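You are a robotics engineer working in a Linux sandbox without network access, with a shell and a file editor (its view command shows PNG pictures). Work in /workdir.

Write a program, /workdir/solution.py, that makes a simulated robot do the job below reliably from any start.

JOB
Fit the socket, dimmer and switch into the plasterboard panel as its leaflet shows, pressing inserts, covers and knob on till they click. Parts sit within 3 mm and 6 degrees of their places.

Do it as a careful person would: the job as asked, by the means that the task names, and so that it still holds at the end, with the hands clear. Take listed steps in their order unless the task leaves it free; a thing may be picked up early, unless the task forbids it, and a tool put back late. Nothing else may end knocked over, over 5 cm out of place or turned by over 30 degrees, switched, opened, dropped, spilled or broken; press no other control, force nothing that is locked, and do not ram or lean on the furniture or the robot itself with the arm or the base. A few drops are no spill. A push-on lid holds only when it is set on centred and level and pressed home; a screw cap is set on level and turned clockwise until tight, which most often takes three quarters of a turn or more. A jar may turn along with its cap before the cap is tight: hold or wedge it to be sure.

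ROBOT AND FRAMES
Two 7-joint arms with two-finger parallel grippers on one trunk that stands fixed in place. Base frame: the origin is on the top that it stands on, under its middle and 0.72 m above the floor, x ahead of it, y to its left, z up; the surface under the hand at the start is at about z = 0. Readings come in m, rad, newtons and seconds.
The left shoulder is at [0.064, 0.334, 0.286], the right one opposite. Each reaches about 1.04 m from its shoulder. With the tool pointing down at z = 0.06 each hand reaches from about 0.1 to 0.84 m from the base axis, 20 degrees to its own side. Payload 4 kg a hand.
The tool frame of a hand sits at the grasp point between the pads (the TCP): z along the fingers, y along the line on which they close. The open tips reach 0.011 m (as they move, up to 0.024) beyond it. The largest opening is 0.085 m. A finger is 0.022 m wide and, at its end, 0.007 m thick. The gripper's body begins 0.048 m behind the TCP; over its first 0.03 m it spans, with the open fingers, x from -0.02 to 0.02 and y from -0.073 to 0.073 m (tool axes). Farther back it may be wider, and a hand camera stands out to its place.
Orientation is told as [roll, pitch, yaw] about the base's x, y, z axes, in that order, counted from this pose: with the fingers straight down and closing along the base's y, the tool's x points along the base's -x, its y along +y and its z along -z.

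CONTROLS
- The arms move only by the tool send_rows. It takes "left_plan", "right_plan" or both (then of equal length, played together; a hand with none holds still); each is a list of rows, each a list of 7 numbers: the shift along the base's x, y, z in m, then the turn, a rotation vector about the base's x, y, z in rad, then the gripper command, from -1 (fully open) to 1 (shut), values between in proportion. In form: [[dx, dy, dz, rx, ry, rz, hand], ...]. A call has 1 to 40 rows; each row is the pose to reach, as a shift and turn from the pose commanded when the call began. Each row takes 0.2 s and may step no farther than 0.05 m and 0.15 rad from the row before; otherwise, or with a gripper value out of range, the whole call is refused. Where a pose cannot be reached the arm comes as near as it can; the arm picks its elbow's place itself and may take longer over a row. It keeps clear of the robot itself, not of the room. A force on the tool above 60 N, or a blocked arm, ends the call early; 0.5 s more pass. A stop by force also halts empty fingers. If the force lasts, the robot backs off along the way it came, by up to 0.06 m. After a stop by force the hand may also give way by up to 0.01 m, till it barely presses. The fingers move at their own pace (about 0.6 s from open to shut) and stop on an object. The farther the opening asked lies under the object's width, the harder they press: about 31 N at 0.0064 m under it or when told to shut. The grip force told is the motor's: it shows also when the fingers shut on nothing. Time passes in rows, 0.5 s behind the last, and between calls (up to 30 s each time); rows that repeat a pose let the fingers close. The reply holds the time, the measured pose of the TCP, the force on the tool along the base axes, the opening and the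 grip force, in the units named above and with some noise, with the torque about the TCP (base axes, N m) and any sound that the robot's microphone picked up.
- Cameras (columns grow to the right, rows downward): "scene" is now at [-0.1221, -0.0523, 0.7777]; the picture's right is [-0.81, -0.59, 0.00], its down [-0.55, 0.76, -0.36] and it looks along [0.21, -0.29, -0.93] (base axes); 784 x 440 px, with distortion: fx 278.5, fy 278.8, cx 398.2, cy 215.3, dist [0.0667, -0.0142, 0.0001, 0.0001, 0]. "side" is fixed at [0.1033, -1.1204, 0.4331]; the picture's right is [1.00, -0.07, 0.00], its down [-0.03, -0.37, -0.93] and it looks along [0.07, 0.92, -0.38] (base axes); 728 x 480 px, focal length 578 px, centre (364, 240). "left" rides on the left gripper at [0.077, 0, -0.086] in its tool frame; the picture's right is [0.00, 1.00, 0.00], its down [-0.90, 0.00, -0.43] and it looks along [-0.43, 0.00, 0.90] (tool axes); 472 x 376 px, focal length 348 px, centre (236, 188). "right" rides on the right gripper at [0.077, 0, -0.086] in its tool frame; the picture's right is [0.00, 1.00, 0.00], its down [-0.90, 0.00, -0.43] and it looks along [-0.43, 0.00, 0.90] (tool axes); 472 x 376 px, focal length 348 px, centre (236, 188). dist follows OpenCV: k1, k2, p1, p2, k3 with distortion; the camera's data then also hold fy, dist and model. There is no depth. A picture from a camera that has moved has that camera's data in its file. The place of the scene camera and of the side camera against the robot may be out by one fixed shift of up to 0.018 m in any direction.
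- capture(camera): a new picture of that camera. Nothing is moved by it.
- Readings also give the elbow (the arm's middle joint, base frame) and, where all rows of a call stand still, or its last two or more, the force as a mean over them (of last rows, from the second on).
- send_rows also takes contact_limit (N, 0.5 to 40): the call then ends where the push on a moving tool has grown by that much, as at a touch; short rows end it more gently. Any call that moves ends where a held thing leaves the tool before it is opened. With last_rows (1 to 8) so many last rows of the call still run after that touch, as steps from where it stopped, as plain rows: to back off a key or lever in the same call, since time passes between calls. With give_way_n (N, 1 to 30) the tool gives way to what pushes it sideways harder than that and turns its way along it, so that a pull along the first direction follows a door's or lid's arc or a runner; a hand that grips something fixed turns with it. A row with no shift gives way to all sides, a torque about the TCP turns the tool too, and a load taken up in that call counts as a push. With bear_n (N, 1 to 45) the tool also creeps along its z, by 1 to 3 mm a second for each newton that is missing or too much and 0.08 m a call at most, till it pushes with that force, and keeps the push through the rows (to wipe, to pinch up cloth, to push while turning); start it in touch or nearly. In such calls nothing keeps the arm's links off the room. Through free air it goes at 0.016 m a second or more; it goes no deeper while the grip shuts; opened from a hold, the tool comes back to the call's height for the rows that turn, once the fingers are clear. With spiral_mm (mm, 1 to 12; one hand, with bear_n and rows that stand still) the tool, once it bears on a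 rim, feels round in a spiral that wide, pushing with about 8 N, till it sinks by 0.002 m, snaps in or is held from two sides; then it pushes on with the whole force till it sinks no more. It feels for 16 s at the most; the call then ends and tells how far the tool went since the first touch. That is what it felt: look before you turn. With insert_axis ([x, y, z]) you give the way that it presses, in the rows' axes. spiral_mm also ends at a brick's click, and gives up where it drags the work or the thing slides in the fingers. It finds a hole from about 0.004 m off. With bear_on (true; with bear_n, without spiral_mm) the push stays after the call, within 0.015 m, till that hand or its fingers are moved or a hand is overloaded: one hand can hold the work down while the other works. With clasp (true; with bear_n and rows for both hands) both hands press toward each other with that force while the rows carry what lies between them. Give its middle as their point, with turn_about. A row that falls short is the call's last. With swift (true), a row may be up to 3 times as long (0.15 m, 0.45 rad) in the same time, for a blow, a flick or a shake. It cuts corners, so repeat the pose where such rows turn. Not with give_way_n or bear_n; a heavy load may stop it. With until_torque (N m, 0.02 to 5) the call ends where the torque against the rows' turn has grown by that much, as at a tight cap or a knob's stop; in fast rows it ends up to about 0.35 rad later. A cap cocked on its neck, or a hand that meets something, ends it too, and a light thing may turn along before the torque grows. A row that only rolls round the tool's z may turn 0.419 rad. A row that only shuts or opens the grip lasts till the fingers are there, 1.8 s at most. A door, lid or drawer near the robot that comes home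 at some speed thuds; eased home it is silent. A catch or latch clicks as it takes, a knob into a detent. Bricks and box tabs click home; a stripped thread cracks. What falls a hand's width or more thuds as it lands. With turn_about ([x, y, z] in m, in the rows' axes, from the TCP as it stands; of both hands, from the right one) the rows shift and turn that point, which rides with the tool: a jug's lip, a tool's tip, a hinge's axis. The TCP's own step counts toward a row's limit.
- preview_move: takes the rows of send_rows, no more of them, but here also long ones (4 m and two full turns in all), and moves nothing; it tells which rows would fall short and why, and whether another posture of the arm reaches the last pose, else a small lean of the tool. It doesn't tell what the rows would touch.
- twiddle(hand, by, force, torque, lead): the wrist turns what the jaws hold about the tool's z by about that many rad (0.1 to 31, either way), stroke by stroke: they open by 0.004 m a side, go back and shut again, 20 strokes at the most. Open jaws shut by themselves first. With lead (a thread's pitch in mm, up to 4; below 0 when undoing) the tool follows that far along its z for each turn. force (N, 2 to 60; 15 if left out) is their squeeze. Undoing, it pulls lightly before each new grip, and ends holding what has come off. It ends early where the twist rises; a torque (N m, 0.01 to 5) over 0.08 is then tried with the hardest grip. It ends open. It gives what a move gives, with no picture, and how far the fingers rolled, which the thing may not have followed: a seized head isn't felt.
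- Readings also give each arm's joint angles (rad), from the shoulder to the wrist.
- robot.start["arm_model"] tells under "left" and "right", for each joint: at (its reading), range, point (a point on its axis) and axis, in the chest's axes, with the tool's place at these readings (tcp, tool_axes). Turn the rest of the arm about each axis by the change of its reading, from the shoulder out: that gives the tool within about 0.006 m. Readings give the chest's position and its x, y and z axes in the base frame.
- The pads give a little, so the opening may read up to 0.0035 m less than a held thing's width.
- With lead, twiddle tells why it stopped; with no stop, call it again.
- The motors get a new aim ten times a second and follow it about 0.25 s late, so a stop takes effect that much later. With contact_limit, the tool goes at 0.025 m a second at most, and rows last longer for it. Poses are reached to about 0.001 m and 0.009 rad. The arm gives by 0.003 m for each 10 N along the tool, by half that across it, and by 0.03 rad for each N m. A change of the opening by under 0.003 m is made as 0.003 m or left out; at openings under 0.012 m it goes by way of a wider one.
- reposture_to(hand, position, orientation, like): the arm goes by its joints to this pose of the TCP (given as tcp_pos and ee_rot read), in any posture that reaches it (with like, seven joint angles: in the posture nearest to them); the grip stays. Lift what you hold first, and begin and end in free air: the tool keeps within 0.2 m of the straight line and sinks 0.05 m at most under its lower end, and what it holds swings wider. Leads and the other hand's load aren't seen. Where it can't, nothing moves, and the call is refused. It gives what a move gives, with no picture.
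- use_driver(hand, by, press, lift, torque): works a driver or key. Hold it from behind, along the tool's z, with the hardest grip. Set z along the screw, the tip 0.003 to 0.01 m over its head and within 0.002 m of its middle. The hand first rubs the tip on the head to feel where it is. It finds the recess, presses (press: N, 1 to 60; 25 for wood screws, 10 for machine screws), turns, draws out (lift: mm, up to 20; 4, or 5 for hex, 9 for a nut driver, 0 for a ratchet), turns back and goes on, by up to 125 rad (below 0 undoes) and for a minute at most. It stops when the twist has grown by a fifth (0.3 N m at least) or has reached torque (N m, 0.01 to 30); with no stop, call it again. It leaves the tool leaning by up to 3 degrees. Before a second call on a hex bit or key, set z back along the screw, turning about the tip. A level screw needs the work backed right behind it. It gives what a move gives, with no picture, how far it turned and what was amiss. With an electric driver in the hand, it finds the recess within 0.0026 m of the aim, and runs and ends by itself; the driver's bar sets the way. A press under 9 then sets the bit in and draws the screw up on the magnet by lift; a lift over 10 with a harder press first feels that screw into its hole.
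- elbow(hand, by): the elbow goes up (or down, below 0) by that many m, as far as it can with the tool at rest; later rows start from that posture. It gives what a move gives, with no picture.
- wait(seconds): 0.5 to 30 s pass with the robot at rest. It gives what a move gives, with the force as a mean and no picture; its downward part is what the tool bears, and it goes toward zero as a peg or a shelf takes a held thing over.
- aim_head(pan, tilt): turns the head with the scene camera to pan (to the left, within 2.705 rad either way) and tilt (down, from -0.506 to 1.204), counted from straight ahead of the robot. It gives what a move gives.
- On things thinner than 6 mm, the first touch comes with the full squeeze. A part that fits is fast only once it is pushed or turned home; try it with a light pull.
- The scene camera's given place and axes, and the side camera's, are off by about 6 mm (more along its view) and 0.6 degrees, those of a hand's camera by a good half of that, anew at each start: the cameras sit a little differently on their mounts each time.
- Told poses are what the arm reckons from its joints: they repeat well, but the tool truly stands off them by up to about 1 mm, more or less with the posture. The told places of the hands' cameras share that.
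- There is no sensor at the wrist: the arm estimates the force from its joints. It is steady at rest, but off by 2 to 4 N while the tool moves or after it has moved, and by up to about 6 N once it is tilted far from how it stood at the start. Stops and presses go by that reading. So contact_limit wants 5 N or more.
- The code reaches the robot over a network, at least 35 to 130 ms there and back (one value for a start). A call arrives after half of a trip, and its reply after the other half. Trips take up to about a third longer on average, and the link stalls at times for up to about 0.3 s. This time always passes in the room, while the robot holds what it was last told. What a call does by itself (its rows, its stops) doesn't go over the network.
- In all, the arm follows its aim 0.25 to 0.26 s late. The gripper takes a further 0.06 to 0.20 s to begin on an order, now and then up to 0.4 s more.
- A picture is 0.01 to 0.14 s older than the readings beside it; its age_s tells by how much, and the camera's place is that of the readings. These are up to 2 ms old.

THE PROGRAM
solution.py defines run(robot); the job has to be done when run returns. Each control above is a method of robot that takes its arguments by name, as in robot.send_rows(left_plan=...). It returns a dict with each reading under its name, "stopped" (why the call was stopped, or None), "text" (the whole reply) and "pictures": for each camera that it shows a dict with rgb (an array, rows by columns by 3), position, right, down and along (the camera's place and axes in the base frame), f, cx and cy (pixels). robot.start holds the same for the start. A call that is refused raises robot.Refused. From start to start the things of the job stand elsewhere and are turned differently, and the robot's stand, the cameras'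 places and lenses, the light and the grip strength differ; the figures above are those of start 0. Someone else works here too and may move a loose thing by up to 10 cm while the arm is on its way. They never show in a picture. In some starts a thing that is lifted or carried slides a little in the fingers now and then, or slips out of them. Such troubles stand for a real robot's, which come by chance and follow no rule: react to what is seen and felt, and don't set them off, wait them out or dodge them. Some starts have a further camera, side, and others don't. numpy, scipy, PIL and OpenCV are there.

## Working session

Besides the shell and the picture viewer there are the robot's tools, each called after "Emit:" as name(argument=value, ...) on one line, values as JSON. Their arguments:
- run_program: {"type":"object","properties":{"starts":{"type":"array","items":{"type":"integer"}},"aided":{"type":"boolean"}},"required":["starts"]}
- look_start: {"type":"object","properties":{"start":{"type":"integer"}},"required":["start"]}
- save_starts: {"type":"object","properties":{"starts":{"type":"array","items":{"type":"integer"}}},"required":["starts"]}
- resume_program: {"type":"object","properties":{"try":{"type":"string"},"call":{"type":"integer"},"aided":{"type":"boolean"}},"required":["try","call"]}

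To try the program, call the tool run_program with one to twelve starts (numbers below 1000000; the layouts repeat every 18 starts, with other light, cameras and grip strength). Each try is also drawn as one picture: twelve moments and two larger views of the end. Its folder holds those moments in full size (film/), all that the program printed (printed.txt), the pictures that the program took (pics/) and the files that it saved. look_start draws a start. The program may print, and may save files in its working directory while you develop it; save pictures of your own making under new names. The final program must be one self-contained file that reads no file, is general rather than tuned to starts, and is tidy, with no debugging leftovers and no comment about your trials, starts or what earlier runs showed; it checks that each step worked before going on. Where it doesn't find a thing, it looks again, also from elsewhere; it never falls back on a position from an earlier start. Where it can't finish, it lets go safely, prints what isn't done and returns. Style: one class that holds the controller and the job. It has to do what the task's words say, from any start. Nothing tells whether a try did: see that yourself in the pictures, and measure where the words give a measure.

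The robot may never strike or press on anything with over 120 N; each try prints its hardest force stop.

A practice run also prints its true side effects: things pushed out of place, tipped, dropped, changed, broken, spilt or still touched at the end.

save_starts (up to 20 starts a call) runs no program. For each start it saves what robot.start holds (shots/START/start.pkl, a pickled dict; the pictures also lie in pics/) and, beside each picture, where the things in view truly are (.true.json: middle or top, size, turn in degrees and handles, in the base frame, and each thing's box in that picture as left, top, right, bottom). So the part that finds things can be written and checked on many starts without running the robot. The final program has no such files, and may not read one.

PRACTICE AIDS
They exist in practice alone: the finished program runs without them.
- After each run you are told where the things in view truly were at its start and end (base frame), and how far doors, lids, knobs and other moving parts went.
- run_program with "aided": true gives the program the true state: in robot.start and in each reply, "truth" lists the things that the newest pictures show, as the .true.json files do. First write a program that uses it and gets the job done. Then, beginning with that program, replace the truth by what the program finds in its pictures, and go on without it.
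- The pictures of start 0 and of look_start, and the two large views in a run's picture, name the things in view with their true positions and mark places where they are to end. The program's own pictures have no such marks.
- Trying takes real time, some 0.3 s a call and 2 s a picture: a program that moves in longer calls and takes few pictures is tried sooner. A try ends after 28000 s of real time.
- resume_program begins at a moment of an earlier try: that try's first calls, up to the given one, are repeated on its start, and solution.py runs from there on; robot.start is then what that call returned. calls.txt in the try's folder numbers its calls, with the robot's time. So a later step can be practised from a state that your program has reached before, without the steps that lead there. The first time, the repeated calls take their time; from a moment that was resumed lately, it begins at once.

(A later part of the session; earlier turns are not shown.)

Emit:
run_program(starts=[48,100,101,102,103,104,105,106,107,1000,1005,1006])

```text
start 48: the program ran to its end; ended at 281 s after 186 calls; force stops 0; side effects: none; picture: runs/043_start48/film.png
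truly, at the start (base frame, m): wall box middle [0.143, -0.103, 0.024], turned -122.0 degrees; wall box middle [0.308, -0.041, 0.024], turned -112.0 degrees; wall box middle [0.431, -0.083, 0.024], turned -92.0 degrees; triple frame middle [0.406, -0.264, 0.006], turned -82.0 degrees; socket insert middle [0.43, -0.489, 0.02], turned -112.0 degrees; dimmer insert middle [0.143, -0.494, 0.028], turned -87.0 degrees; switch insert middle [0.301, -0.52, 0.02], turned -99.0 degrees; socket cover middle [0.144, 0.073, 0.007], turned -118.0 degrees; dimmer cover middle [0.134, -0.617, 0.007], turned -97.0 degrees; switch rocker middle [0.413, 0.039, 0.007], turned -83.0 degrees; dimmer knob middle [0.311, -0.652, 0.008], turned -84.0 degrees; panel leaflet middle [0.613, -0.261, 0.133], turned -95.0 degrees; worn stator middle [0.34, 0.155, 0.05], turned -90.0 degrees; wing nut middle [0.43, 0.17, 0.012], turned -120.0 degrees; new stator middle [0.24, 0.16, 0.05], turned -90.0 degrees
truly, at the end (base frame, m): wall box middle [0.26, -0.28, 0.034], turned -91.0 degrees; wall box middle [0.26, -0.351, 0.034], turned -90.0 degrees; wall box middle [0.26, -0.209, 0.034], turned -90.0 degrees; triple frame middle [0.406, -0.264, 0.006], turned -82.0 degrees; socket insert middle [0.43, -0.489, 0.02], turned -112.0 degrees; dimmer insert middle [0.143, -0.494, 0.028], turned -87.0 degrees; switch insert middle [0.301, -0.52, 0.02], turned -99.0 degrees; socket cover middle [0.144, 0.073, 0.007], turned -118.0 degrees; dimmer cover middle [0.134, -0.617, 0.007], turned -97.0 degrees; switch rocker middle [0.413, 0.039, 0.007], turned -83.0 degrees; dimmer knob middle [0.311, -0.652, 0.008], turned -84.0 degrees; scrap tray middle [0.275, 0.545, 0.018], turned -90.0 degrees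; outlet flange middle [0.405, 0.375, 0.027], turned -87.0 degrees; pump leaflet middle [0.649, 0.335, 0.133], turned -90.0 degrees; wing nut middle [0.43, 0.245, 0.012], turned -70.0 degrees; panel leaflet middle [0.613, -0.261, 0.133], turned -95.0 degrees
socket insert: it is out of reach
socket insert: it is out of reach
socket insert: it is out of reach
socket insert: it is out of reach
socket insert: it is out of reach
socket insert: it is out of reach
socket insert: it is out of reach
socket insert: it is out of reach
socket insert: it is out of reach
socket insert: it is out of reach
socket insert: it is out of reach
socket insert: it is out of reach
socket insert: it is out of reach
socket insert: it is out of reach
socket insert: it is out of reach
socket insert: it is out of reach
socket insert: it is out of reach
socket insert: it is out of reach
socket insert: it is out of reach
socket insert: it is out of reach
socket insert: given up
Not fitted: socket insert, dimmer insert, switch insert, frame, socket cover, dimmer cover, switch rocker, knob

start 100: the program ran to its end; ended at 1166 s after 622 calls; force stops 0; side effects: none; picture: runs/043_start100/film.png
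truly, at the start (base frame, m): wall box middle [0.122, -0.024, 0.024], turned -74.0 degrees; wall box middle [0.247, -0.057, 0.024], turned -79.0 degrees; wall box middle [0.405, -0.066, 0.024], turned -58.0 degrees; triple frame middle [0.406, -0.356, 0.006], turned -81.0 degrees; socket insert middle [0.458, -0.546, 0.02], turned -100.0 degrees; dimmer insert middle [0.144, -0.468, 0.028], turned -67.0 degrees; switch insert middle [0.246, -0.526, 0.02], turned -94.0 degrees; socket cover middle [0.224, 0.072, 0.007], turned -108.0 degrees; dimmer cover middle [0.32, -0.649, 0.007], turned -95.0 degrees; switch rocker middle [0.361, 0.033, 0.007], turned -75.0 degrees; dimmer knob middle [0.366, -0.534, 0.008], turned -121.0 degrees; panel leaflet middle [0.596, -0.15, 0.133], turned -85.0 degrees; worn stator middle [0.34, 0.155, 0.05], turned -90.0 degrees; wing nut middle [0.43, 0.17, 0.012], turned -120.0 degrees; new stator middle [0.24, 0.16, 0.05], turned -90.0 degrees; wing nut middle [0.43, 0.245, 0.012], turned -70.0 degrees
truly, at the end (base frame, m): wall box middle [0.26, -0.28, 0.034], turned -91.0 degrees; wall box middle [0.261, -0.209, 0.034], turned -93.0 degrees; wall box middle [0.26, -0.351, 0.034], turned -91.0 degrees; triple frame middle [0.26, -0.28, 0.062], turned -90.0 degrees; socket insert middle [0.26, -0.209, 0.05], turned -91.0 degrees; dimmer insert middle [0.26, -0.28, 0.057], turned 90.0 degrees; switch insert middle [0.26, -0.351, 0.05], turned -90.0 degrees; socket cover middle [0.26, -0.209, 0.066], turned -90.0 degrees; dimmer cover middle [0.26, -0.28, 0.066], turned -90.0 degrees; switch rocker middle [0.26, -0.351, 0.066], turned -90.0 degrees; dimmer knob middle [0.26, -0.28, 0.082], turned -55.0 degrees; scrap tray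 middle [0.275, 0.545, 0.018], turned -90.0 degrees; outlet flange middle [0.405, 0.375, 0.027], turned -87.0 degrees; pump leaflet middle [0.649, 0.335, 0.133], turned -90.0 degrees; wing nut middle [0.43, 0.245, 0.012], turned -70.0 degrees
dimmer insert: it slipped out of the fingers
dimmer insert: it slipped out of the fingers
socket cover: it slipped out of the fingers
socket cover: it was not between the fingers

start 101: the program ran to its end; ended at 694 s after 439 calls; force stops 0; side effects: none; picture: runs/043_start101/film.png
truly, at the start (base frame, m): wall box middle [0.129, -0.036, 0.024], turned -91.0 degrees; wall box middle [0.235, -0.032, 0.024], turned -100.0 degrees; wall box middle [0.425, -0.04, 0.024], turned -87.0 degrees; triple frame middle [0.413, -0.228, 0.006], turned -77.0 degrees; socket insert middle [0.413, -0.478, 0.02], turned -76.0 degrees; dimmer insert middle [0.191, -0.481, 0.028], turned -100.0 degrees; switch insert middle [0.314, -0.525, 0.02], turned -86.0 degrees; socket cover middle [0.243, 0.083, 0.007], turned -112.0 degrees; dimmer cover middle [0.173, -0.626, 0.007], turned -113.0 degrees; switch rocker middle [0.361, 0.052, 0.007], turned -62.0 degrees; dimmer knob middle [0.437, -0.563, 0.008], turned -65.0 degrees; panel leaflet middle [0.621, -0.321, 0.133], turned -88.0 degrees; worn stator middle [0.34, 0.155, 0.05], turned -90.0 degrees; wing nut middle [0.43, 0.17, 0.012], turned -120.0 degrees; new stator middle [0.24, 0.16, 0.05], turned -90.0 degrees
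truly, at the end (base frame, m): wall box middle [0.26, -0.351, 0.034], turned -89.0 degrees; wall box middle [0.26, -0.28, 0.034], turned -91.0 degrees; wall box middle [0.26, -0.209, 0.034], turned -90.0 degrees; triple frame middle [0.26, -0.28, 0.062], turned -90.0 degrees; socket insert middle [0.26, -0.209, 0.05], turned -90.0 degrees; dimmer insert middle [0.26, -0.28, 0.057], turned -91.0 degrees; switch insert middle [0.26, -0.351, 0.05], turned -90.0 degrees; socket cover middle [0.26, -0.209, 0.066], turned -90.0 degrees; dimmer cover middle [0.26, -0.28, 0.066], turned -91.0 degrees; switch rocker middle [0.26, -0.351, 0.066], turned -90.0 degrees; dimmer knob middle [0.26, -0.28, 0.082], turned -26.0 degrees; scrap tray middle [0.275, 0.545, 0.018], turned -90.0 degrees; outlet flange middle [0.405, 0.375, 0.027], turned -87.0 degrees; panel leaflet middle [0.621, -0.321, 0.133], turned -88.0 degrees; pump leaflet middle [0.649, 0.335, 0.133], turned -90.0 degrees; wing nut middle [0.43, 0.245, 0.012], turned -70.0 degrees
knob: it slipped out of the fingers

start 102: the program ran to its end; ended at 625 s after 393 calls; force stops 0; side effects: none; picture: runs/043_start102/film.png
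truly, at the start (base frame, m): wall box middle [0.143, -0.103, 0.024], turned -122.0 degrees; wall box middle [0.308, -0.041, 0.024], turned -112.0 degrees; wall box middle [0.431, -0.083, 0.024], turned -92.0 degrees; triple frame middle [0.406, -0.264, 0.006], turned -82.0 degrees; socket insert middle [0.43, -0.489, 0.02], turned -112.0 degrees; dimmer insert middle [0.143, -0.494, 0.028], turned -87.0 degrees; switch insert middle [0.301, -0.52, 0.02], turned -99.0 degrees; socket cover middle [0.144, 0.073, 0.007], turned -118.0 degrees; dimmer cover middle [0.134, -0.617, 0.007], turned -97.0 degrees; switch rocker middle [0.413, 0.039, 0.007], turned -83.0 degrees; dimmer knob middle [0.311, -0.652, 0.008], turned -84.0 degrees; panel leaflet middle [0.613, -0.261, 0.133], turned -95.0 degrees; worn stator middle [0.34, 0.155, 0.05], turned -90.0 degrees; wing nut middle [0.43, 0.17, 0.012], turned -120.0 degrees; new stator middle [0.24, 0.16, 0.05], turned -90.0 degrees
truly, at the end (base frame, m): wall box middle [0.26, -0.28, 0.034], turned -90.0 degrees; wall box middle [0.26, -0.208, 0.034], turned -92.0 degrees; triple frame middle [0.26, -0.28, 0.062], turned -90.0 degrees; socket insert middle [0.26, -0.209, 0.05], turned -91.0 degrees; dimmer insert middle [0.26, -0.28, 0.057], turned -90.0 degrees; switch insert middle [0.26, -0.351, 0.05], turned -90.0 degrees; socket cover middle [0.26, -0.209, 0.066], turned -90.0 degrees; dimmer cover middle [0.26, -0.28, 0.066], turned -90.0 degrees; switch rocker middle [0.26, -0.351, 0.066], turned -90.0 degrees; dimmer knob middle [0.26, -0.28, 0.082], turned -61.0 degrees; scrap tray middle [0.275, 0.545, 0.018], turned -90.0 degrees; outlet flange middle [0.405, 0.375, 0.027], turned -87.0 degrees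; pump leaflet middle [0.649, 0.335, 0.133], turned -90.0 degrees; wing nut middle [0.43, 0.245, 0.012], turned -70.0 degrees; panel leaflet middle [0.613, -0.261, 0.133], turned -95.0 degrees

start 103: the program ran to its end; ended at 767 s after 464 calls; force stops 0; side effects: none; picture: runs/043_start103/film.png
truly, at the start (base frame, m): wall box middle [0.174, -0.035, 0.024], turned -103.0 degrees; wall box middle [0.329, -0.036, 0.024], turned -92.0 degrees; wall box middle [0.452, -0.008, 0.024], turned -72.0 degrees; triple frame middle [0.375, -0.276, 0.006], turned -89.0 degrees; socket insert middle [0.407, -0.552, 0.02], turned -96.0 degrees; dimmer insert middle [0.151, -0.443, 0.028], turned -70.0 degrees; switch insert middle [0.258, -0.514, 0.02], turned -102.0 degrees; socket cover middle [0.189, 0.074, 0.007], turned -80.0 degrees; dimmer cover middle [0.143, -0.633, 0.007], turned -65.0 degrees; switch rocker middle [0.356, 0.069, 0.007], turned -61.0 degrees; dimmer knob middle [0.342, -0.63, 0.008], turned -82.0 degrees; panel leaflet middle [0.6, -0.317, 0.133], turned -95.0 degrees; worn stator middle [0.34, 0.155, 0.05], turned -90.0 degrees; wing nut middle [0.43, 0.17, 0.012], turned -120.0 degrees; new stator middle [0.24, 0.16, 0.05], turned -90.0 degrees; wing nut middle [0.43, 0.245, 0.012], turned -70.0 degrees
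truly, at the end (base frame, m): wall box middle [0.259, -0.352, 0.034], turned -93.0 degrees; wall box middle [0.26, -0.279, 0.034], turned -90.0 degrees; wall box middle [0.26, -0.209, 0.034], turned -92.0 degrees; triple frame middle [0.26, -0.28, 0.062], turned -90.0 degrees; socket insert middle [0.26, -0.209, 0.05], turned -90.0 degrees; dimmer insert middle [0.26, -0.28, 0.057], turned -90.0 degrees; switch insert middle [0.26, -0.351, 0.05], turned -90.0 degrees; socket cover middle [0.26, -0.209, 0.066], turned -91.0 degrees; dimmer cover middle [0.26, -0.28, 0.066], turned -90.0 degrees; switch rocker middle [0.26, -0.351, 0.066], turned -90.0 degrees; dimmer knob middle [0.26, -0.28, 0.082], turned -59.0 degrees; scrap tray middle [0.275, 0.545, 0.018], turned -90.0 degrees; outlet flange middle [0.405, 0.375, 0.027], turned -87.0 degrees; panel leaflet middle [0.6, -0.317, 0.133], turned -95.0 degrees; pump leaflet middle [0.649, 0.335, 0.133], turned -90.0 degrees; wing nut middle [0.43, 0.245, 0.012], turned -70.0 degrees
socket insert: it slipped out of the fingers
it found no way there; nothing moved

start 104: the program ran to its end; ended at 664 s after 442 calls; force stops 0; side effects: none; picture: runs/043_start104/film.png
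truly, at the start (base frame, m): wall box middle [0.122, -0.167, 0.024], turned -54.0 degrees; wall box middle [0.239, -0.073, 0.024], turned -101.0 degrees; wall box middle [0.407, -0.035, 0.024], turned -76.0 degrees; triple frame middle [0.383, -0.213, 0.006], turned -96.0 degrees; socket insert middle [0.484, -0.533, 0.02], turned -83.0 degrees; dimmer insert middle [0.123, -0.485, 0.028], turned -85.0 degrees; switch insert middle [0.325, -0.481, 0.02], turned -98.0 degrees; socket cover middle [0.1, -0.026, 0.007], turned -73.0 degrees; dimmer cover middle [0.181, -0.575, 0.007], turned -92.0 degrees; switch rocker middle [0.388, 0.067, 0.007], turned -118.0 degrees; dimmer knob middle [0.309, -0.605, 0.008], turned -115.0 degrees; panel leaflet middle [0.595, -0.217, 0.133], turned -94.0 degrees; worn stator middle [0.34, 0.155, 0.05], turned -90.0 degrees; wing nut middle [0.43, 0.17, 0.012], turned -120.0 degrees; new stator middle [0.24, 0.16, 0.05], turned -90.0 degrees
truly, at the end (base frame, m): wall box middle [0.26, -0.279, 0.034], turned -93.0 degrees; wall box middle [0.26, -0.209, 0.034], turned -92.0 degrees; triple frame middle [0.26, -0.28, 0.062], turned -90.0 degrees; socket insert middle [0.26, -0.209, 0.05], turned -90.0 degrees; dimmer insert middle [0.26, -0.28, 0.057], turned -90.0 degrees; switch insert middle [0.26, -0.351, 0.05], turned -90.0 degrees; socket cover middle [0.26, -0.209, 0.066], turned -90.0 degrees; dimmer cover middle [0.26, -0.28, 0.066], turned -89.0 degrees; switch rocker middle [0.26, -0.351, 0.066], turned -90.0 degrees; dimmer knob middle [0.26, -0.28, 0.082], turned -70.0 degrees; scrap tray middle [0.275, 0.545, 0.018], turned -90.0 degrees; outlet flange middle [0.405, 0.375, 0.027], turned -87.0 degrees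; pump leaflet middle [0.649, 0.335, 0.133], turned -90.0 degrees; wing nut middle [0.43, 0.245, 0.012], turned -70.0 degrees
socket insert: it is not home

start 105: the program ran to its end; ended at 551 s after 388 calls; force stops 0; side effects: none; picture: runs/043_start105/film.png
truly, at the start (base frame, m): wall box middle [0.109, -0.064, 0.024], turned -97.0 degrees; wall box middle [0.287, -0.068, 0.024], turned -100.0 degrees; wall box middle [0.416, -0.037, 0.024], turned -84.0 degrees; triple frame middle [0.409, -0.351, 0.006], turned -89.0 degrees; socket insert middle [0.395, -0.585, 0.02], turned -85.0 degrees; dimmer insert middle [0.169, -0.504, 0.028], turned -83.0 degrees; switch insert middle [0.294, -0.497, 0.02], turned -107.0 degrees; socket cover middle [0.247, 0.026, 0.007], turned -54.0 degrees; dimmer cover middle [0.221, -0.596, 0.007], turned -88.0 degrees; switch rocker middle [0.393, 0.051, 0.007], turned -74.0 degrees; dimmer knob middle [0.315, -0.632, 0.008], turned -95.0 degrees; panel leaflet middle [0.656, -0.266, 0.133], turned -93.0 degrees; worn stator middle [0.34, 0.155, 0.05], turned -90.0 degrees; wing nut middle [0.43, 0.17, 0.012], turned -120.0 degrees; new stator middle [0.24, 0.16, 0.05], turned -90.0 degrees
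truly, at the end (base frame, m): wall box middle [0.26, -0.351, 0.034], turned -90.0 degrees; wall box middle [0.26, -0.28, 0.034], turned -89.0 degrees; wall box middle [0.26, -0.209, 0.034], turned -91.0 degrees; triple frame middle [0.26, -0.28, 0.062], turned -90.0 degrees; socket insert middle [0.26, -0.209, 0.05], turned -90.0 degrees; dimmer insert middle [0.26, -0.28, 0.057], turned -90.0 degrees; switch insert middle [0.26, -0.351, 0.05], turned -90.0 degrees; socket cover middle [0.26, -0.209, 0.066], turned -90.0 degrees; dimmer cover middle [0.26, -0.28, 0.066], turned -90.0 degrees; switch rocker middle [0.26, -0.351, 0.066], turned -90.0 degrees; dimmer knob middle [0.26, -0.28, 0.082], turned -73.0 degrees; scrap tray middle [0.275, 0.545, 0.018], turned -90.0 degrees; outlet flange middle [0.405, 0.375, 0.027], turned -87.0 degrees; pump leaflet middle [0.649, 0.335, 0.133], turned -90.0 degrees; wing nut middle [0.43, 0.245, 0.012], turned -70.0 degrees

start 106: the program ran to its end; ended at 594 s after 385 calls; force stops 0; side effects: none; picture: runs/043_start106/film.png
truly, at the start (base frame, m): wall box middle [0.108, -0.063, 0.024], turned -84.0 degrees; wall box middle [0.274, -0.042, 0.024], turned -107.0 degrees; wall box middle [0.408, -0.056, 0.024], turned -81.0 degrees; triple frame middle [0.402, -0.233, 0.006], turned -82.0 degrees; socket insert middle [0.434, -0.559, 0.02], turned -73.0 degrees; dimmer insert middle [0.181, -0.495, 0.028], turned -118.0 degrees; switch insert middle [0.329, -0.503, 0.02], turned -104.0 degrees; socket cover middle [0.175, 0.038, 0.007], turned -101.0 degrees; dimmer cover middle [0.196, -0.601, 0.007], turned -99.0 degrees; switch rocker middle [0.31, 0.063, 0.007], turned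 -78.0 degrees; dimmer knob middle [0.352, -0.597, 0.008], turned -116.0 degrees; panel leaflet middle [0.628, -0.233, 0.133], turned -100.0 degrees; wing nut middle [0.43, 0.17, 0.012], turned -120.0 degrees; worn stator middle [0.34, 0.155, 0.05], turned -90.0 degrees; wing nut middle [0.43, 0.245, 0.012], turned -70.0 degrees; pump leaflet middle [0.649, 0.335, 0.133], turned -90.0 degrees
truly, at the end (base frame, m): wall box middle [0.26, -0.351, 0.034], turned -93.0 degrees; wall box middle [0.26, -0.28, 0.034], turned -89.0 degrees; wall box middle [0.26, -0.209, 0.034], turned -92.0 degrees; triple frame middle [0.26, -0.28, 0.062], turned -90.0 degrees; socket insert middle [0.26, -0.209, 0.05], turned -90.0 degrees; dimmer insert middle [0.26, -0.28, 0.057], turned -90.0 degrees; switch insert middle [0.26, -0.351, 0.05], turned -90.0 degrees; socket cover middle [0.26, -0.209, 0.066], turned -90.0 degrees; dimmer cover middle [0.26, -0.28, 0.066], turned -90.0 degrees; switch rocker middle [0.26, -0.351, 0.066], turned -90.0 degrees; dimmer knob middle [0.26, -0.28, 0.082], turned -71.0 degrees; scrap tray middle [0.275, 0.545, 0.018], turned -90.0 degrees; outlet flange middle [0.405, 0.375, 0.027], turned -87.0 degrees; pump leaflet middle [0.649, 0.335, 0.133], turned -90.0 degrees; wing nut middle [0.43, 0.245, 0.012], turned -70.0 degrees

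start 107: the program ran to its end; ended at 649 s after 411 calls; force stops 0; side effects: none; picture: runs/043_start107/film.png
truly, at the start (base frame, m): wall box middle [0.503, 0.241, 0.024], turned -166.0 degrees; wall box middle [0.605, 0.054, 0.024], turned -169.0 degrees; wall box middle [0.604, -0.13, 0.024], turned 152.0 degrees; triple frame middle [0.428, -0.035, 0.006], turned -173.0 degrees; socket insert middle [0.102, -0.089, 0.02], turned -179.0 degrees; dimmer insert middle [0.251, 0.238, 0.028], turned -177.0 degrees; switch insert middle [0.177, 0.027, 0.02], turned -175.0 degrees; socket cover middle [0.614, 0.148, 0.007], turned 175.0 degrees; dimmer cover middle [0.119, 0.2, 0.007], turned -169.0 degrees; switch rocker middle [0.719, -0.04, 0.007], turned 164.0 degrees; dimmer knob middle [0.1, 0.095, 0.008], turned 176.0 degrees; new stator middle [0.81, 0.11, 0.05], turned -180.0 degrees
truly, at the end (base frame, m): wall box middle [0.441, 0.09, 0.034], turned 178.0 degrees; wall box middle [0.37, 0.09, 0.034], turned 179.0 degrees; wall box middle [0.3, 0.09, 0.034], turned -179.0 degrees; triple frame middle [0.37, 0.09, 0.062], turned -180.0 degrees; socket insert middle [0.441, 0.09, 0.05], turned -180.0 degrees; dimmer insert middle [0.37, 0.09, 0.057], turned 180.0 degrees; switch insert middle [0.299, 0.09, 0.05], turned -180.0 degrees; socket cover middle [0.441, 0.09, 0.066], turned 180.0 degrees; dimmer cover middle [0.37, 0.09, 0.066], turned -180.0 degrees; switch rocker middle [0.299, 0.09, 0.066], turned -180.0 degrees; dimmer knob middle [0.37, 0.09, 0.082], turned -162.0 degrees
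wall box: it was not between the fingers

start 1000: the program ran to its end; ended at 846 s after 520 calls; force stops 0; side effects: none; picture: runs/043_start1000/film.png
truly, at the start (base frame, m): wall box middle [0.122, -0.024, 0.024], turned -74.0 degrees; wall box middle [0.247, -0.057, 0.024], turned -79.0 degrees; wall box middle [0.405, -0.066, 0.024], turned -58.0 degrees; triple frame middle [0.406, -0.356, 0.006], turned -81.0 degrees; socket insert middle [0.458, -0.546, 0.02], turned -100.0 degrees; dimmer insert middle [0.144, -0.468, 0.028], turned -67.0 degrees; switch insert middle [0.246, -0.526, 0.02], turned -94.0 degrees; socket cover middle [0.224, 0.072, 0.007], turned -108.0 degrees; dimmer cover middle [0.32, -0.649, 0.007], turned -95.0 degrees; switch rocker middle [0.361, 0.033, 0.007], turned -75.0 degrees; dimmer knob middle [0.366, -0.534, 0.008], turned -121.0 degrees; panel leaflet middle [0.596, -0.15, 0.133], turned -85.0 degrees; worn stator middle [0.34, 0.155, 0.05], turned -90.0 degrees; wing nut middle [0.43, 0.17, 0.012], turned -120.0 degrees; new stator middle [0.24, 0.16, 0.05], turned -90.0 degrees; wing nut middle [0.43, 0.245, 0.012], turned -70.0 degrees
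truly, at the end (base frame, m): wall box middle [0.259, -0.28, 0.034], turned -90.0 degrees; wall box middle [0.26, -0.208, 0.034], turned -88.0 degrees; wall box middle [0.26, -0.351, 0.034], turned -89.0 degrees; triple frame middle [0.26, -0.28, 0.062], turned -90.0 degrees; socket insert middle [0.26, -0.209, 0.05], turned -91.0 degrees; dimmer insert middle [0.26, -0.28, 0.057], turned -90.0 degrees; switch insert middle [0.26, -0.351, 0.05], turned -90.0 degrees; socket cover middle [0.26, -0.209, 0.066], turned -90.0 degrees; dimmer cover middle [0.26, -0.28, 0.066], turned -90.0 degrees; switch rocker middle [0.26, -0.351, 0.066], turned -90.0 degrees; dimmer knob middle [0.26, -0.28, 0.082], turned -53.0 degrees; scrap tray middle [0.275, 0.545, 0.018], turned -90.0 degrees; outlet flange middle [0.405, 0.375, 0.027], turned -87.0 degrees; pump leaflet middle [0.649, 0.335, 0.133], turned -90.0 degrees; wing nut middle [0.43, 0.245, 0.012], turned -70.0 degrees
wall box: it slipped out of the fingers
dimmer insert: it slipped out of the fingers
it found no way there; nothing moved

start 1005: the program ran to its end; ended at 554 s after 367 calls; force stops 0; side effects: none; picture: runs/043_start1005/film.png
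truly, at the start (base frame, m): wall box middle [0.109, -0.064, 0.024], turned -97.0 degrees; wall box middle [0.287, -0.068, 0.024], turned -100.0 degrees; wall box middle [0.416, -0.037, 0.024], turned -84.0 degrees; triple frame middle [0.409, -0.351, 0.006], turned -89.0 degrees; socket insert middle [0.395, -0.585, 0.02], turned -85.0 degrees; dimmer insert middle [0.169, -0.504, 0.028], turned -83.0 degrees; switch insert middle [0.294, -0.497, 0.02], turned -107.0 degrees; socket cover middle [0.247, 0.026, 0.007], turned -54.0 degrees; dimmer cover middle [0.221, -0.596, 0.007], turned -88.0 degrees; switch rocker middle [0.393, 0.051, 0.007], turned -74.0 degrees; dimmer knob middle [0.315, -0.632, 0.008], turned -95.0 degrees; worn stator middle [0.34, 0.155, 0.05], turned -90.0 degrees; panel leaflet middle [0.656, -0.266, 0.133], turned -93.0 degrees; wing nut middle [0.43, 0.17, 0.012], turned -120.0 degrees; new stator middle [0.24, 0.16, 0.05], turned -90.0 degrees
truly, at the end (base frame, m): wall box middle [0.26, -0.351, 0.034], turned -89.0 degrees; wall box middle [0.26, -0.28, 0.034], turned -91.0 degrees; wall box middle [0.26, -0.209, 0.034], turned -90.0 degrees; triple frame middle [0.26, -0.28, 0.062], turned -90.0 degrees; socket insert middle [0.26, -0.209, 0.05], turned -90.0 degrees; dimmer insert middle [0.26, -0.28, 0.057], turned -90.0 degrees; switch insert middle [0.26, -0.351, 0.05], turned -90.0 degrees; socket cover middle [0.26, -0.209, 0.066], turned -90.0 degrees; dimmer cover middle [0.26, -0.28, 0.066], turned -90.0 degrees; switch rocker middle [0.26, -0.351, 0.066], turned -90.0 degrees; dimmer knob middle [0.26, -0.28, 0.082], turned -73.0 degrees; scrap tray middle [0.275, 0.545, 0.018], turned -90.0 degrees; outlet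 flange middle [0.405, 0.375, 0.027], turned -87.0 degrees; pump leaflet middle [0.649, 0.335, 0.133], turned -90.0 degrees; wing nut middle [0.43, 0.245, 0.012], turned -70.0 degrees

start 1006: the program ran to its end; ended at 738 s after 452 calls; force stops 0; side effects: none; picture: runs/043_start1006/film.png
truly, at the start (base frame, m): wall box middle [0.108, -0.063, 0.024], turned -84.0 degrees; wall box middle [0.274, -0.042, 0.024], turned -107.0 degrees; wall box middle [0.408, -0.056, 0.024], turned -81.0 degrees; triple frame middle [0.402, -0.233, 0.006], turned -82.0 degrees; socket insert middle [0.434, -0.559, 0.02], turned -73.0 degrees; dimmer insert middle [0.181, -0.495, 0.028], turned -118.0 degrees; switch insert middle [0.329, -0.503, 0.02], turned -104.0 degrees; socket cover middle [0.175, 0.038, 0.007], turned -101.0 degrees; dimmer cover middle [0.196, -0.601, 0.007], turned -99.0 degrees; switch rocker middle [0.31, 0.063, 0.007], turned -78.0 degrees; dimmer knob middle [0.352, -0.597, 0.008], turned -116.0 degrees; panel leaflet middle [0.628, -0.233, 0.133], turned -100.0 degrees; worn stator middle [0.34, 0.155, 0.05], turned -90.0 degrees; wing nut middle [0.43, 0.17, 0.012], turned -120.0 degrees; new stator middle [0.24, 0.16, 0.05], turned -90.0 degrees
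truly, at the end (base frame, m): wall box middle [0.26, -0.351, 0.034], turned -89.0 degrees; wall box middle [0.26, -0.28, 0.034], turned -89.0 degrees; wall box middle [0.26, -0.209, 0.034], turned -88.0 degrees; triple frame middle [0.26, -0.279, 0.062], turned -90.0 degrees; socket insert middle [0.26, -0.209, 0.05], turned -90.0 degrees; dimmer insert middle [0.26, -0.28, 0.057], turned -90.0 degrees; switch insert middle [0.26, -0.351, 0.05], turned -90.0 degrees; socket cover middle [0.26, -0.209, 0.066], turned -90.0 degrees; dimmer cover middle [0.26, -0.28, 0.066], turned -90.0 degrees; switch rocker middle [0.26, -0.351, 0.066], turned -90.0 degrees; dimmer knob middle [0.26, -0.28, 0.082], turned -50.0 degrees; scrap tray middle [0.275, 0.545, 0.018], turned -90.0 degrees; outlet flange middle [0.405, 0.375, 0.027], turned -87.0 degrees; pump leaflet middle [0.649, 0.335, 0.133], turned -90.0 degrees; wing nut middle [0.43, 0.245, 0.012], turned -70.0 degrees
socket insert: it slipped out of the fingers
```

```bash
cd /workdir; for s in 103 1000; do tail -6 runs/043_start$s/log.txt | cut -c1-220; tail -3 runs/043_start$s/calls.txt | cut -c1-250; done; echo; grep -v "travel" runs/043_start104/log.txt | sed -n "/start ('socket insert/,/start ('dimmer insert/p" | cut -c1-200; echo; grep -v travel runs/043_start107/log.txt | grep -B6 -A5 RECOVER | cut -c1-200
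```

```text
  drift 11 [ 0.2 -0.2 -0. ] [-0.  0. -2.] sup 0.91 n 584
  inspect [-0.   0.3  0.4] [-3.  3. -0.] sup 1.00 n 52
== ('knob', 1) None t=760 #460
  RECOVER #460 pic 87  w 0.0848 [ 264.1 -279.2  143.5] -157.8 sup 1.00 ['socket insert: it slipped out of the fingers']
  travel #463 [ 340.6 -522.   326.3] 145.6 [0.34, -0.6, 0.35, 0.0, 0.0, 0.0] j [ 0.6  0.5  1.8  1.7  2.6 -1.6 -2.4]
  UNWIND [ 0.6  0.5  1.8  1.7  2.6 -1.6 -2.4]
461 761.9 s send_rows
462 763.1 s send_rows
463 766.3 s send_rows
  drift 11 [ 0.4  0.1 -0. ] [ 1.  1. -2.] sup 0.91 n 590
  inspect [0.2 0.2 0.9] [-2. -0.  0.] sup 1.00 n 53
== ('knob', 1) None t=840 #516
  RECOVER #516 pic 106  w 0.0853 [ 262.4 -279.1  146.3] -157.7 sup 1.00 ['dimmer insert: it slipped out of the fingers']
  travel #519 [ 340.6 -522.   326. ] 145.6 [0.34, -0.6, 0.35, 0.0, 0.0, 0.0] j [ 0.6  0.4  1.8  1.7  2.7 -1.5 -2.5]
  UNWIND [ 0.6  0.4  1.8  1.7  2.7 -1.5 -2.5]
517 841.5 s send_rows
518 842.7 s send_rows
519 845.8 s send_rows

== start ('socket insert', 0)
  plan socket insert [ 482.9 -531.8   -0. ] 97.5 cost 0.12 turn 90 lean -0.07 final
  plan socket insert [ 482.5 -532.1   -0.3] 97.5 cost -0.18 turn 90 lean -0.07 final
  measure True [-0.  -0.7  0. ] [0. 1. 0.] sup 0.89
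  measure True [ 0.3 -0.1  0.1] [-0.  1.  8.] sup 0.90
  held  [ 0.9 -0.6  0.5] [1. 2. 6.] sup 0.82 top 0.13
  held  [ 0.7 -0.9  0.4] [1. 1. 2.] sup 0.86 top 0.13
  held SLID [ 0.9 -0.8  0.5] [ 7. -1.  1.] sup 0.86 top 0.13
  held  [ 0.2 -0.1  0.2] [ 1. -1.  4.] sup 0.89 top 0.13
  drift 4 [ 0.  -0.6 -0.4] [ 0. -0. -6.] sup 0.92 n 240
   #134 t=222 {'contact_limit': 7} z=84.1 tip=61.4 F [-1.5, -0.6, 0.5] w 0.0441 the force on the tool changed by as much 
  lower_in True [-0.2 -1.   2.1] [-5.  3. -2.]
  held  [ 0.2  0.4 -0.3] [ 1. -6. 12.] sup 0.83 top 0.13
  TURN -0.5 w 0.0441 [-1.1, -2.6, -0.7] 40.6
  held  [-0.2  0.4 -0.1] [ 1. -4. 11.] sup 0.83 top 0.13
   #138 t=225 {'contact_limit': 22} z=82.9 tip=60.2 F [-0.5, -3.2, -1.9] w 0.0441 the force on the tool changed by as much snap
  drift 4 [-0.6 -0.5 -0.1] [0. 1. 0.] sup 0.88 n 292
  inspect [-0.5 -0.3 -0.5] [  1.   6. -24.] sup 0.92 n 159
  RECOVER #142 pic 35  w 0.0846 [ 259.9 -207.8  128.7] 178.6 sup 0.92 ['socket insert: it is not home']
  plan socket insert [ 257.7 -209.4   29.1] 88.7 cost 0.11 turn 112 lean -0.07 final
  measure True [ 0.2 -0.  -0.2] [ 3. -0.  1.] sup 0.88
  plan socket insert [ 257.9 -209.4   28.9] 88.8 cost -0.19 turn 112 lean -0.07 final
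  measure True [ 0.5 -0.1  0.5] [ 4. -2. -3.] sup 0.94
  measure True [0.4 0.2 0.3] [ 3. -2.  0.] sup 0.91
   #158 t=254 {} z=112.4 tip=89.6 F [-1.6, 0.7, -2.1] w 0.0437 None pop
  held  [ 0.7 -0.3  1. ] [ 0. -2. -0.] sup 0.87 top 0.13
  drift 4 [-0.2 -0.4  0. ] [-0.  0. -1.] sup 0.78 n 154
   #165 t=264 {'contact_limit': 7} z=83.9 tip=61.1 F [-0.2, -0.1, 1.2] w 0.0437 the force on the tool changed by as much 
  lower_in True [ 0.2 -0.2  2. ] [7. 6. 1.]
  held  [ 0.2 -0.1 -0.8] [ 2. -4.  0.] sup 0.92 top 0.13
   #167 t=266 {'contact_limit': 22} z=82.3 tip=59.5 F [-0.3, 0.6, -4.2] w 0.0437 the force on the tool changed by as much snap
  drift 4 [-0.5 -0.7 -0.1] [-0.  0.  4.] sup 0.82 n 253
  inspect [-0.4 -0.4 -0.6] [4. 6. 1.] sup 0.86 n 148
== ('socket insert', 0) None t=271 #171
== start ('dimmer insert', 1)

calibrated left 11 [370.3  90.5   0. ] -180.0 [-3.4 -2.6  3.9] [-3.  4. -1.]
loose [('wall box', 605.0, 54.0), ('wall box', 504.0, 242.0), ('dimmer cover', 120.0, 200.0), ('knob', 101.0, 95.0), ('socket insert', 103.0, -89.0), ('wall box', 604.0, -130.0), ('frame', 428.0, -34.
== start ('wall box', 0)
  plan wall box [504.2 241.7  -0.1] 12.0 cost 0.00 turn 158 lean 0.00 final
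  plan wall box [503.3 241.5  -0.2] 15.0 cost -0.30 turn 158 lean 0.00 final
  measure False [0. 0. 0.] [0. 0. 0.] sup 0.00
  RECOVER #45 pic 14  w 0.0852 [503.2 241.4  68.2] 172.5 sup 0.00 ['wall box: it was not between the fingers']
  SEARCH wall box [599.3 257.5  23.5] #52-65 [('[595.  260.1  -0.3] 12.0', 'tilt 0.01')] merits [(580, 0.0), (576, 0.0), (572, 0.0), (572, 0.0)]
  plan wall box [595.  260.1  -0.3] 12.0 cost 0.00 turn 158 lean 0.00 final
  plan wall box [594.5 260.1  -0.3] 15.0 cost -0.30 turn 158 lean 0.00 final
  measure True [ 0.1 -0.2 -0.1] [-0.  0.  0.] sup 0.97
  measure True [-0.1 -0.  -0.1] [-0.  1.  0.] sup 0.95
--
   #403 t=635 {'contact_limit': 7} z=103.1 tip=79.2 F [-0.8, 0.4, 4.1] w 0.0348 the force on the tool changed by as much 
  lower_in True [ 0.5 -0.6  1.4] [2. 5. 0.]
   #404 t=637 {'contact_limit': 22} z=101.9 tip=78.0 F [-0.6, 0.1, 4.0] w 0.0348 the force on the tool changed by as much snap
  drift 11 [-0.2 -0.1 -0.1] [-0.  0.  1.] sup 0.82 n 541
  inspect [0.3 0.2 0.3] [-2.  3. -0.] sup 0.96 n 50
== ('knob', 1) None t=642 #408
  RECOVER #408 pic 88  w 0.0852 [372.4  88.7 146.8] 135.1 sup 0.96 ['wall box: it was not between the fingers']
```

```bash
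cd /workdir; grep -v "travel" runs/043_start100/log.txt | grep -B7 -A4 "RECOVER" | cut -c1-200 | head -70; grep -h UNWIND runs/043_start*/log.txt | head -30
```

```text
  measure True [ 0.3 -0.4  0.1] [0. 0. 5.] sup 0.87
   #156 t=283 {'contact_limit': 7} z=54.9 tip=30.7 F [-1.3, 0.4, 0.7] w 0.044 the force on the tool changed by as much 
  plan dimmer insert [179.5 -32.6   0. ] 23.0 cost 0.22 turn 180 lean -0.14 final
  plan dimmer insert [179.6 -34.   -0.3] 23.6 cost -0.08 turn 180 lean -0.14 final
  measure True [-0.4 -0.1  0.1] [ 0. -1. -2.] sup 0.94
  measure True [ 0.4  0.2 -0. ] [ 0. -1.  1.] sup 0.83
   #169 t=303 {} z=147.1 tip=121.7 F [1.3, -0.1, 9.6] w 0.0 the held thing left the tool; the comman 
  RECOVER #169 pic 39  w 0.0 [ 279.1 -215.6  147.1] -174.8 sup 0.83 ['dimmer insert: it slipped out of the fingers']
   #171 t=305 {} z=156.2 tip=130.8 F [-0.2, 1.5, 0.0] w 0.0 the held thing left the tool; the comman 
  SEARCH dimmer insert [ 251.8 -159.9   83.5] #179-192 [('[ 263.2 -193.5   77.7] -74.9', 'tilt 0.72')] merits [(270, 0.7), (200, 0.7), (-829, 2.4), (-857, 1.0)]
  plan dimmer insert [ 263.2 -193.5   77.7] -74.9 cost 1.60 turn -0 lean -1.15 ('RELAY', '[129.7  12.5   5.3] 150.1')
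  measure True [-0.3  1.7 -0.1] [5. 4. 4.] sup 0.75
--
  UNWIND [-1.7  0.5 -1.6  1.7  0.5  1.5 -0.6]
  SEARCH dimmer insert [127.8  14.   27.4] #213-227 [('[127.4  13.8  -0.8] 61.3', 'tilt 0.01')] merits [(629, 0.0), (629, 0.0), (629, 0.0), (629, 0.0)]
  plan dimmer insert [127.4  13.8  -0.8] 61.3 cost 0.37 turn 90 lean -0.21 final
  plan dimmer insert [127.7  14.3  -0.1] 61.1 cost 0.07 turn 90 lean -0.21 final
  measure True [0.  0.2 0.1] [-0. -0.  2.] sup 0.93
  measure True [-0.1  0.1  0.1] [0. 1. 1.] sup 0.79
   #241 t=492 {} z=147.5 tip=121.6 F [-4.2, 4.1, 5.5] w 0.0 the held thing left the tool; the comman 
  RECOVER #241 pic 56  w 0.0 [ 271.1 -223.6  147.5] 176.2 sup 0.79 ['dimmer insert: it slipped out of the fingers']
   #243 t=494 {} z=156.4 tip=130.5 F [-2.9, -1.3, 1.0] w 0.0 the held thing left the tool; the comman 
  SEARCH dimmer insert [ 259.8 -279.9   57.2] #245-258 [('[ 262.7 -192.5   78.3] -85.7', 'tilt 0.88')] merits [(408, 0.9), (408, 0.9), (408, 0.9), (404, 0.9)]
  plan dimmer insert [ 262.7 -192.5   78.3] -85.7 cost 2.15 turn -0 lean -1.27 ('RELAY', '[ 527.4 -520.8   16.2] 139.3')
  measure True [-0.3  1.5  0.8] [13. -1.  5.] sup 0.72
--
== ('frame', 1) None t=777 #407
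== start ('socket cover', 0)
  plan socket cover [224.4  72.1  -0. ] 71.8 cost 1.89 turn 180 lean 0.48 ('RELAY', '[400.9 -85.7   0. ] 71.8')
  plan socket cover [224.4  72.5  -0.2] 72.1 cost 1.59 turn 180 lean 0.48 ('RELAY', '[400.9 -85.7   0. ] 72.1')
  measure True [ 0.2 -0.1 -0.2] [-0. -0. -6.] sup 0.88
  measure True [ 0.  -0.  -0.2] [ 0. -0.  2.] sup 0.88
   #423 t=798 {} z=58.5 tip=31.8 F [0.9, 0.6, -0.5] w 0.0 the held thing left the tool; the comman 
  RECOVER #423 pic 92  w 0.0 [221.8  63.   58.5] -107.8 sup 0.88 ['socket cover: it slipped out of the fingers']
  UNWIND [-1.7  0.4 -1.6  1.7  0.4  1.5 -0.5]
  SEARCH socket cover [222.7  72.4   7. ] #430-445 [('[222.6  72.4  -0.6] 70.8', 'tilt 0.01')] merits [(436, 0.0), (436, 0.0), (436, 0.0), (436, 0.0)]
  plan socket cover [222.6  72.4  -0.6] 70.8 cost 1.62 turn 180 lean 0.35 ('RELAY', '[259.8  20.1   0. ] 70.8')
  plan socket cover [222.9  72.4  -0.2] 70.9 cost 1.32 turn 180 lean 0.35 ('RELAY', '[259.8  20.1   0. ] 70.9')
  measure False [0. 0. 0.] [0. 0. 0.] sup 0.01
  RECOVER #454 pic 99  w 0.0733 [219.   60.8  44.5] -108.8 sup 0.01 ['socket cover: it was not between the fingers']
  UNWIND [-1.6  0.3 -1.2  1.7  0.2  1.4 -0.3]
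  SEARCH socket cover [144.9  95.9   7. ] #461-476 [('[144.7  96.   -0.2] 70.9', 'tilt 0.00')] merits [(430, 0.0), (430, 0.0), (430, 0.0), (430, 0.0)]
  plan socket cover [144.7  96.   -0.2] 70.9 cost 0.10 turn 180 lean 0.00 final
  plan socket cover [144.8  95.9  -0.3] 70.8 cost -0.20 turn 180 lean 0.00 final
--
  drift 11 [-0.1  0.2 -0.2] [ 0.  0. -0.] sup 0.81 n 385
   #614 t=1153 {'contact_limit': 7} z=103.9 tip=79.4 F [-0.9, 0.4, 1.3] w 0.0348 the force on the tool changed by as much 
  lower_in True [0.1 0.5 1.2] [-2. -2. -4.]
   #615 t=1155 {'contact_limit': 22} z=102.2 tip=77.7 F [-1.5, 1.5, -0.4] w 0.0348 the force on the tool changed by as much snap
  drift 11 [-0.1  0.3 -0.2] [ 0.  0. -0.] sup 0.84 n 541
  inspect [0.3 0.2 0.7] [-3.  3.  0.] sup 1.00 n 53
== ('knob', 1) None t=1160 #619
  RECOVER #619 pic 126  w 0.0848 [ 263.  -278.7  147.9] -157.9 sup 1.00 ['socket cover: it was not between the fingers']
  UNWIND [-1.7  0.5 -1.6  1.7  0.5  1.5 -0.6]
  UNWIND [-1.7  0.4 -1.6  1.7  0.4  1.5 -0.5]
  UNWIND [-1.6  0.3 -1.2  1.7  0.2  1.4 -0.3]
  UNWIND [ 0.6  0.4  1.8  1.7  2.7 -1.5 -2.5]
  UNWIND [ 0.6  0.2  1.5  1.7 -0.2  1.4  0.3]
  UNWIND [ 0.6  0.5  1.8  1.7  2.6 -1.6 -2.4]
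```

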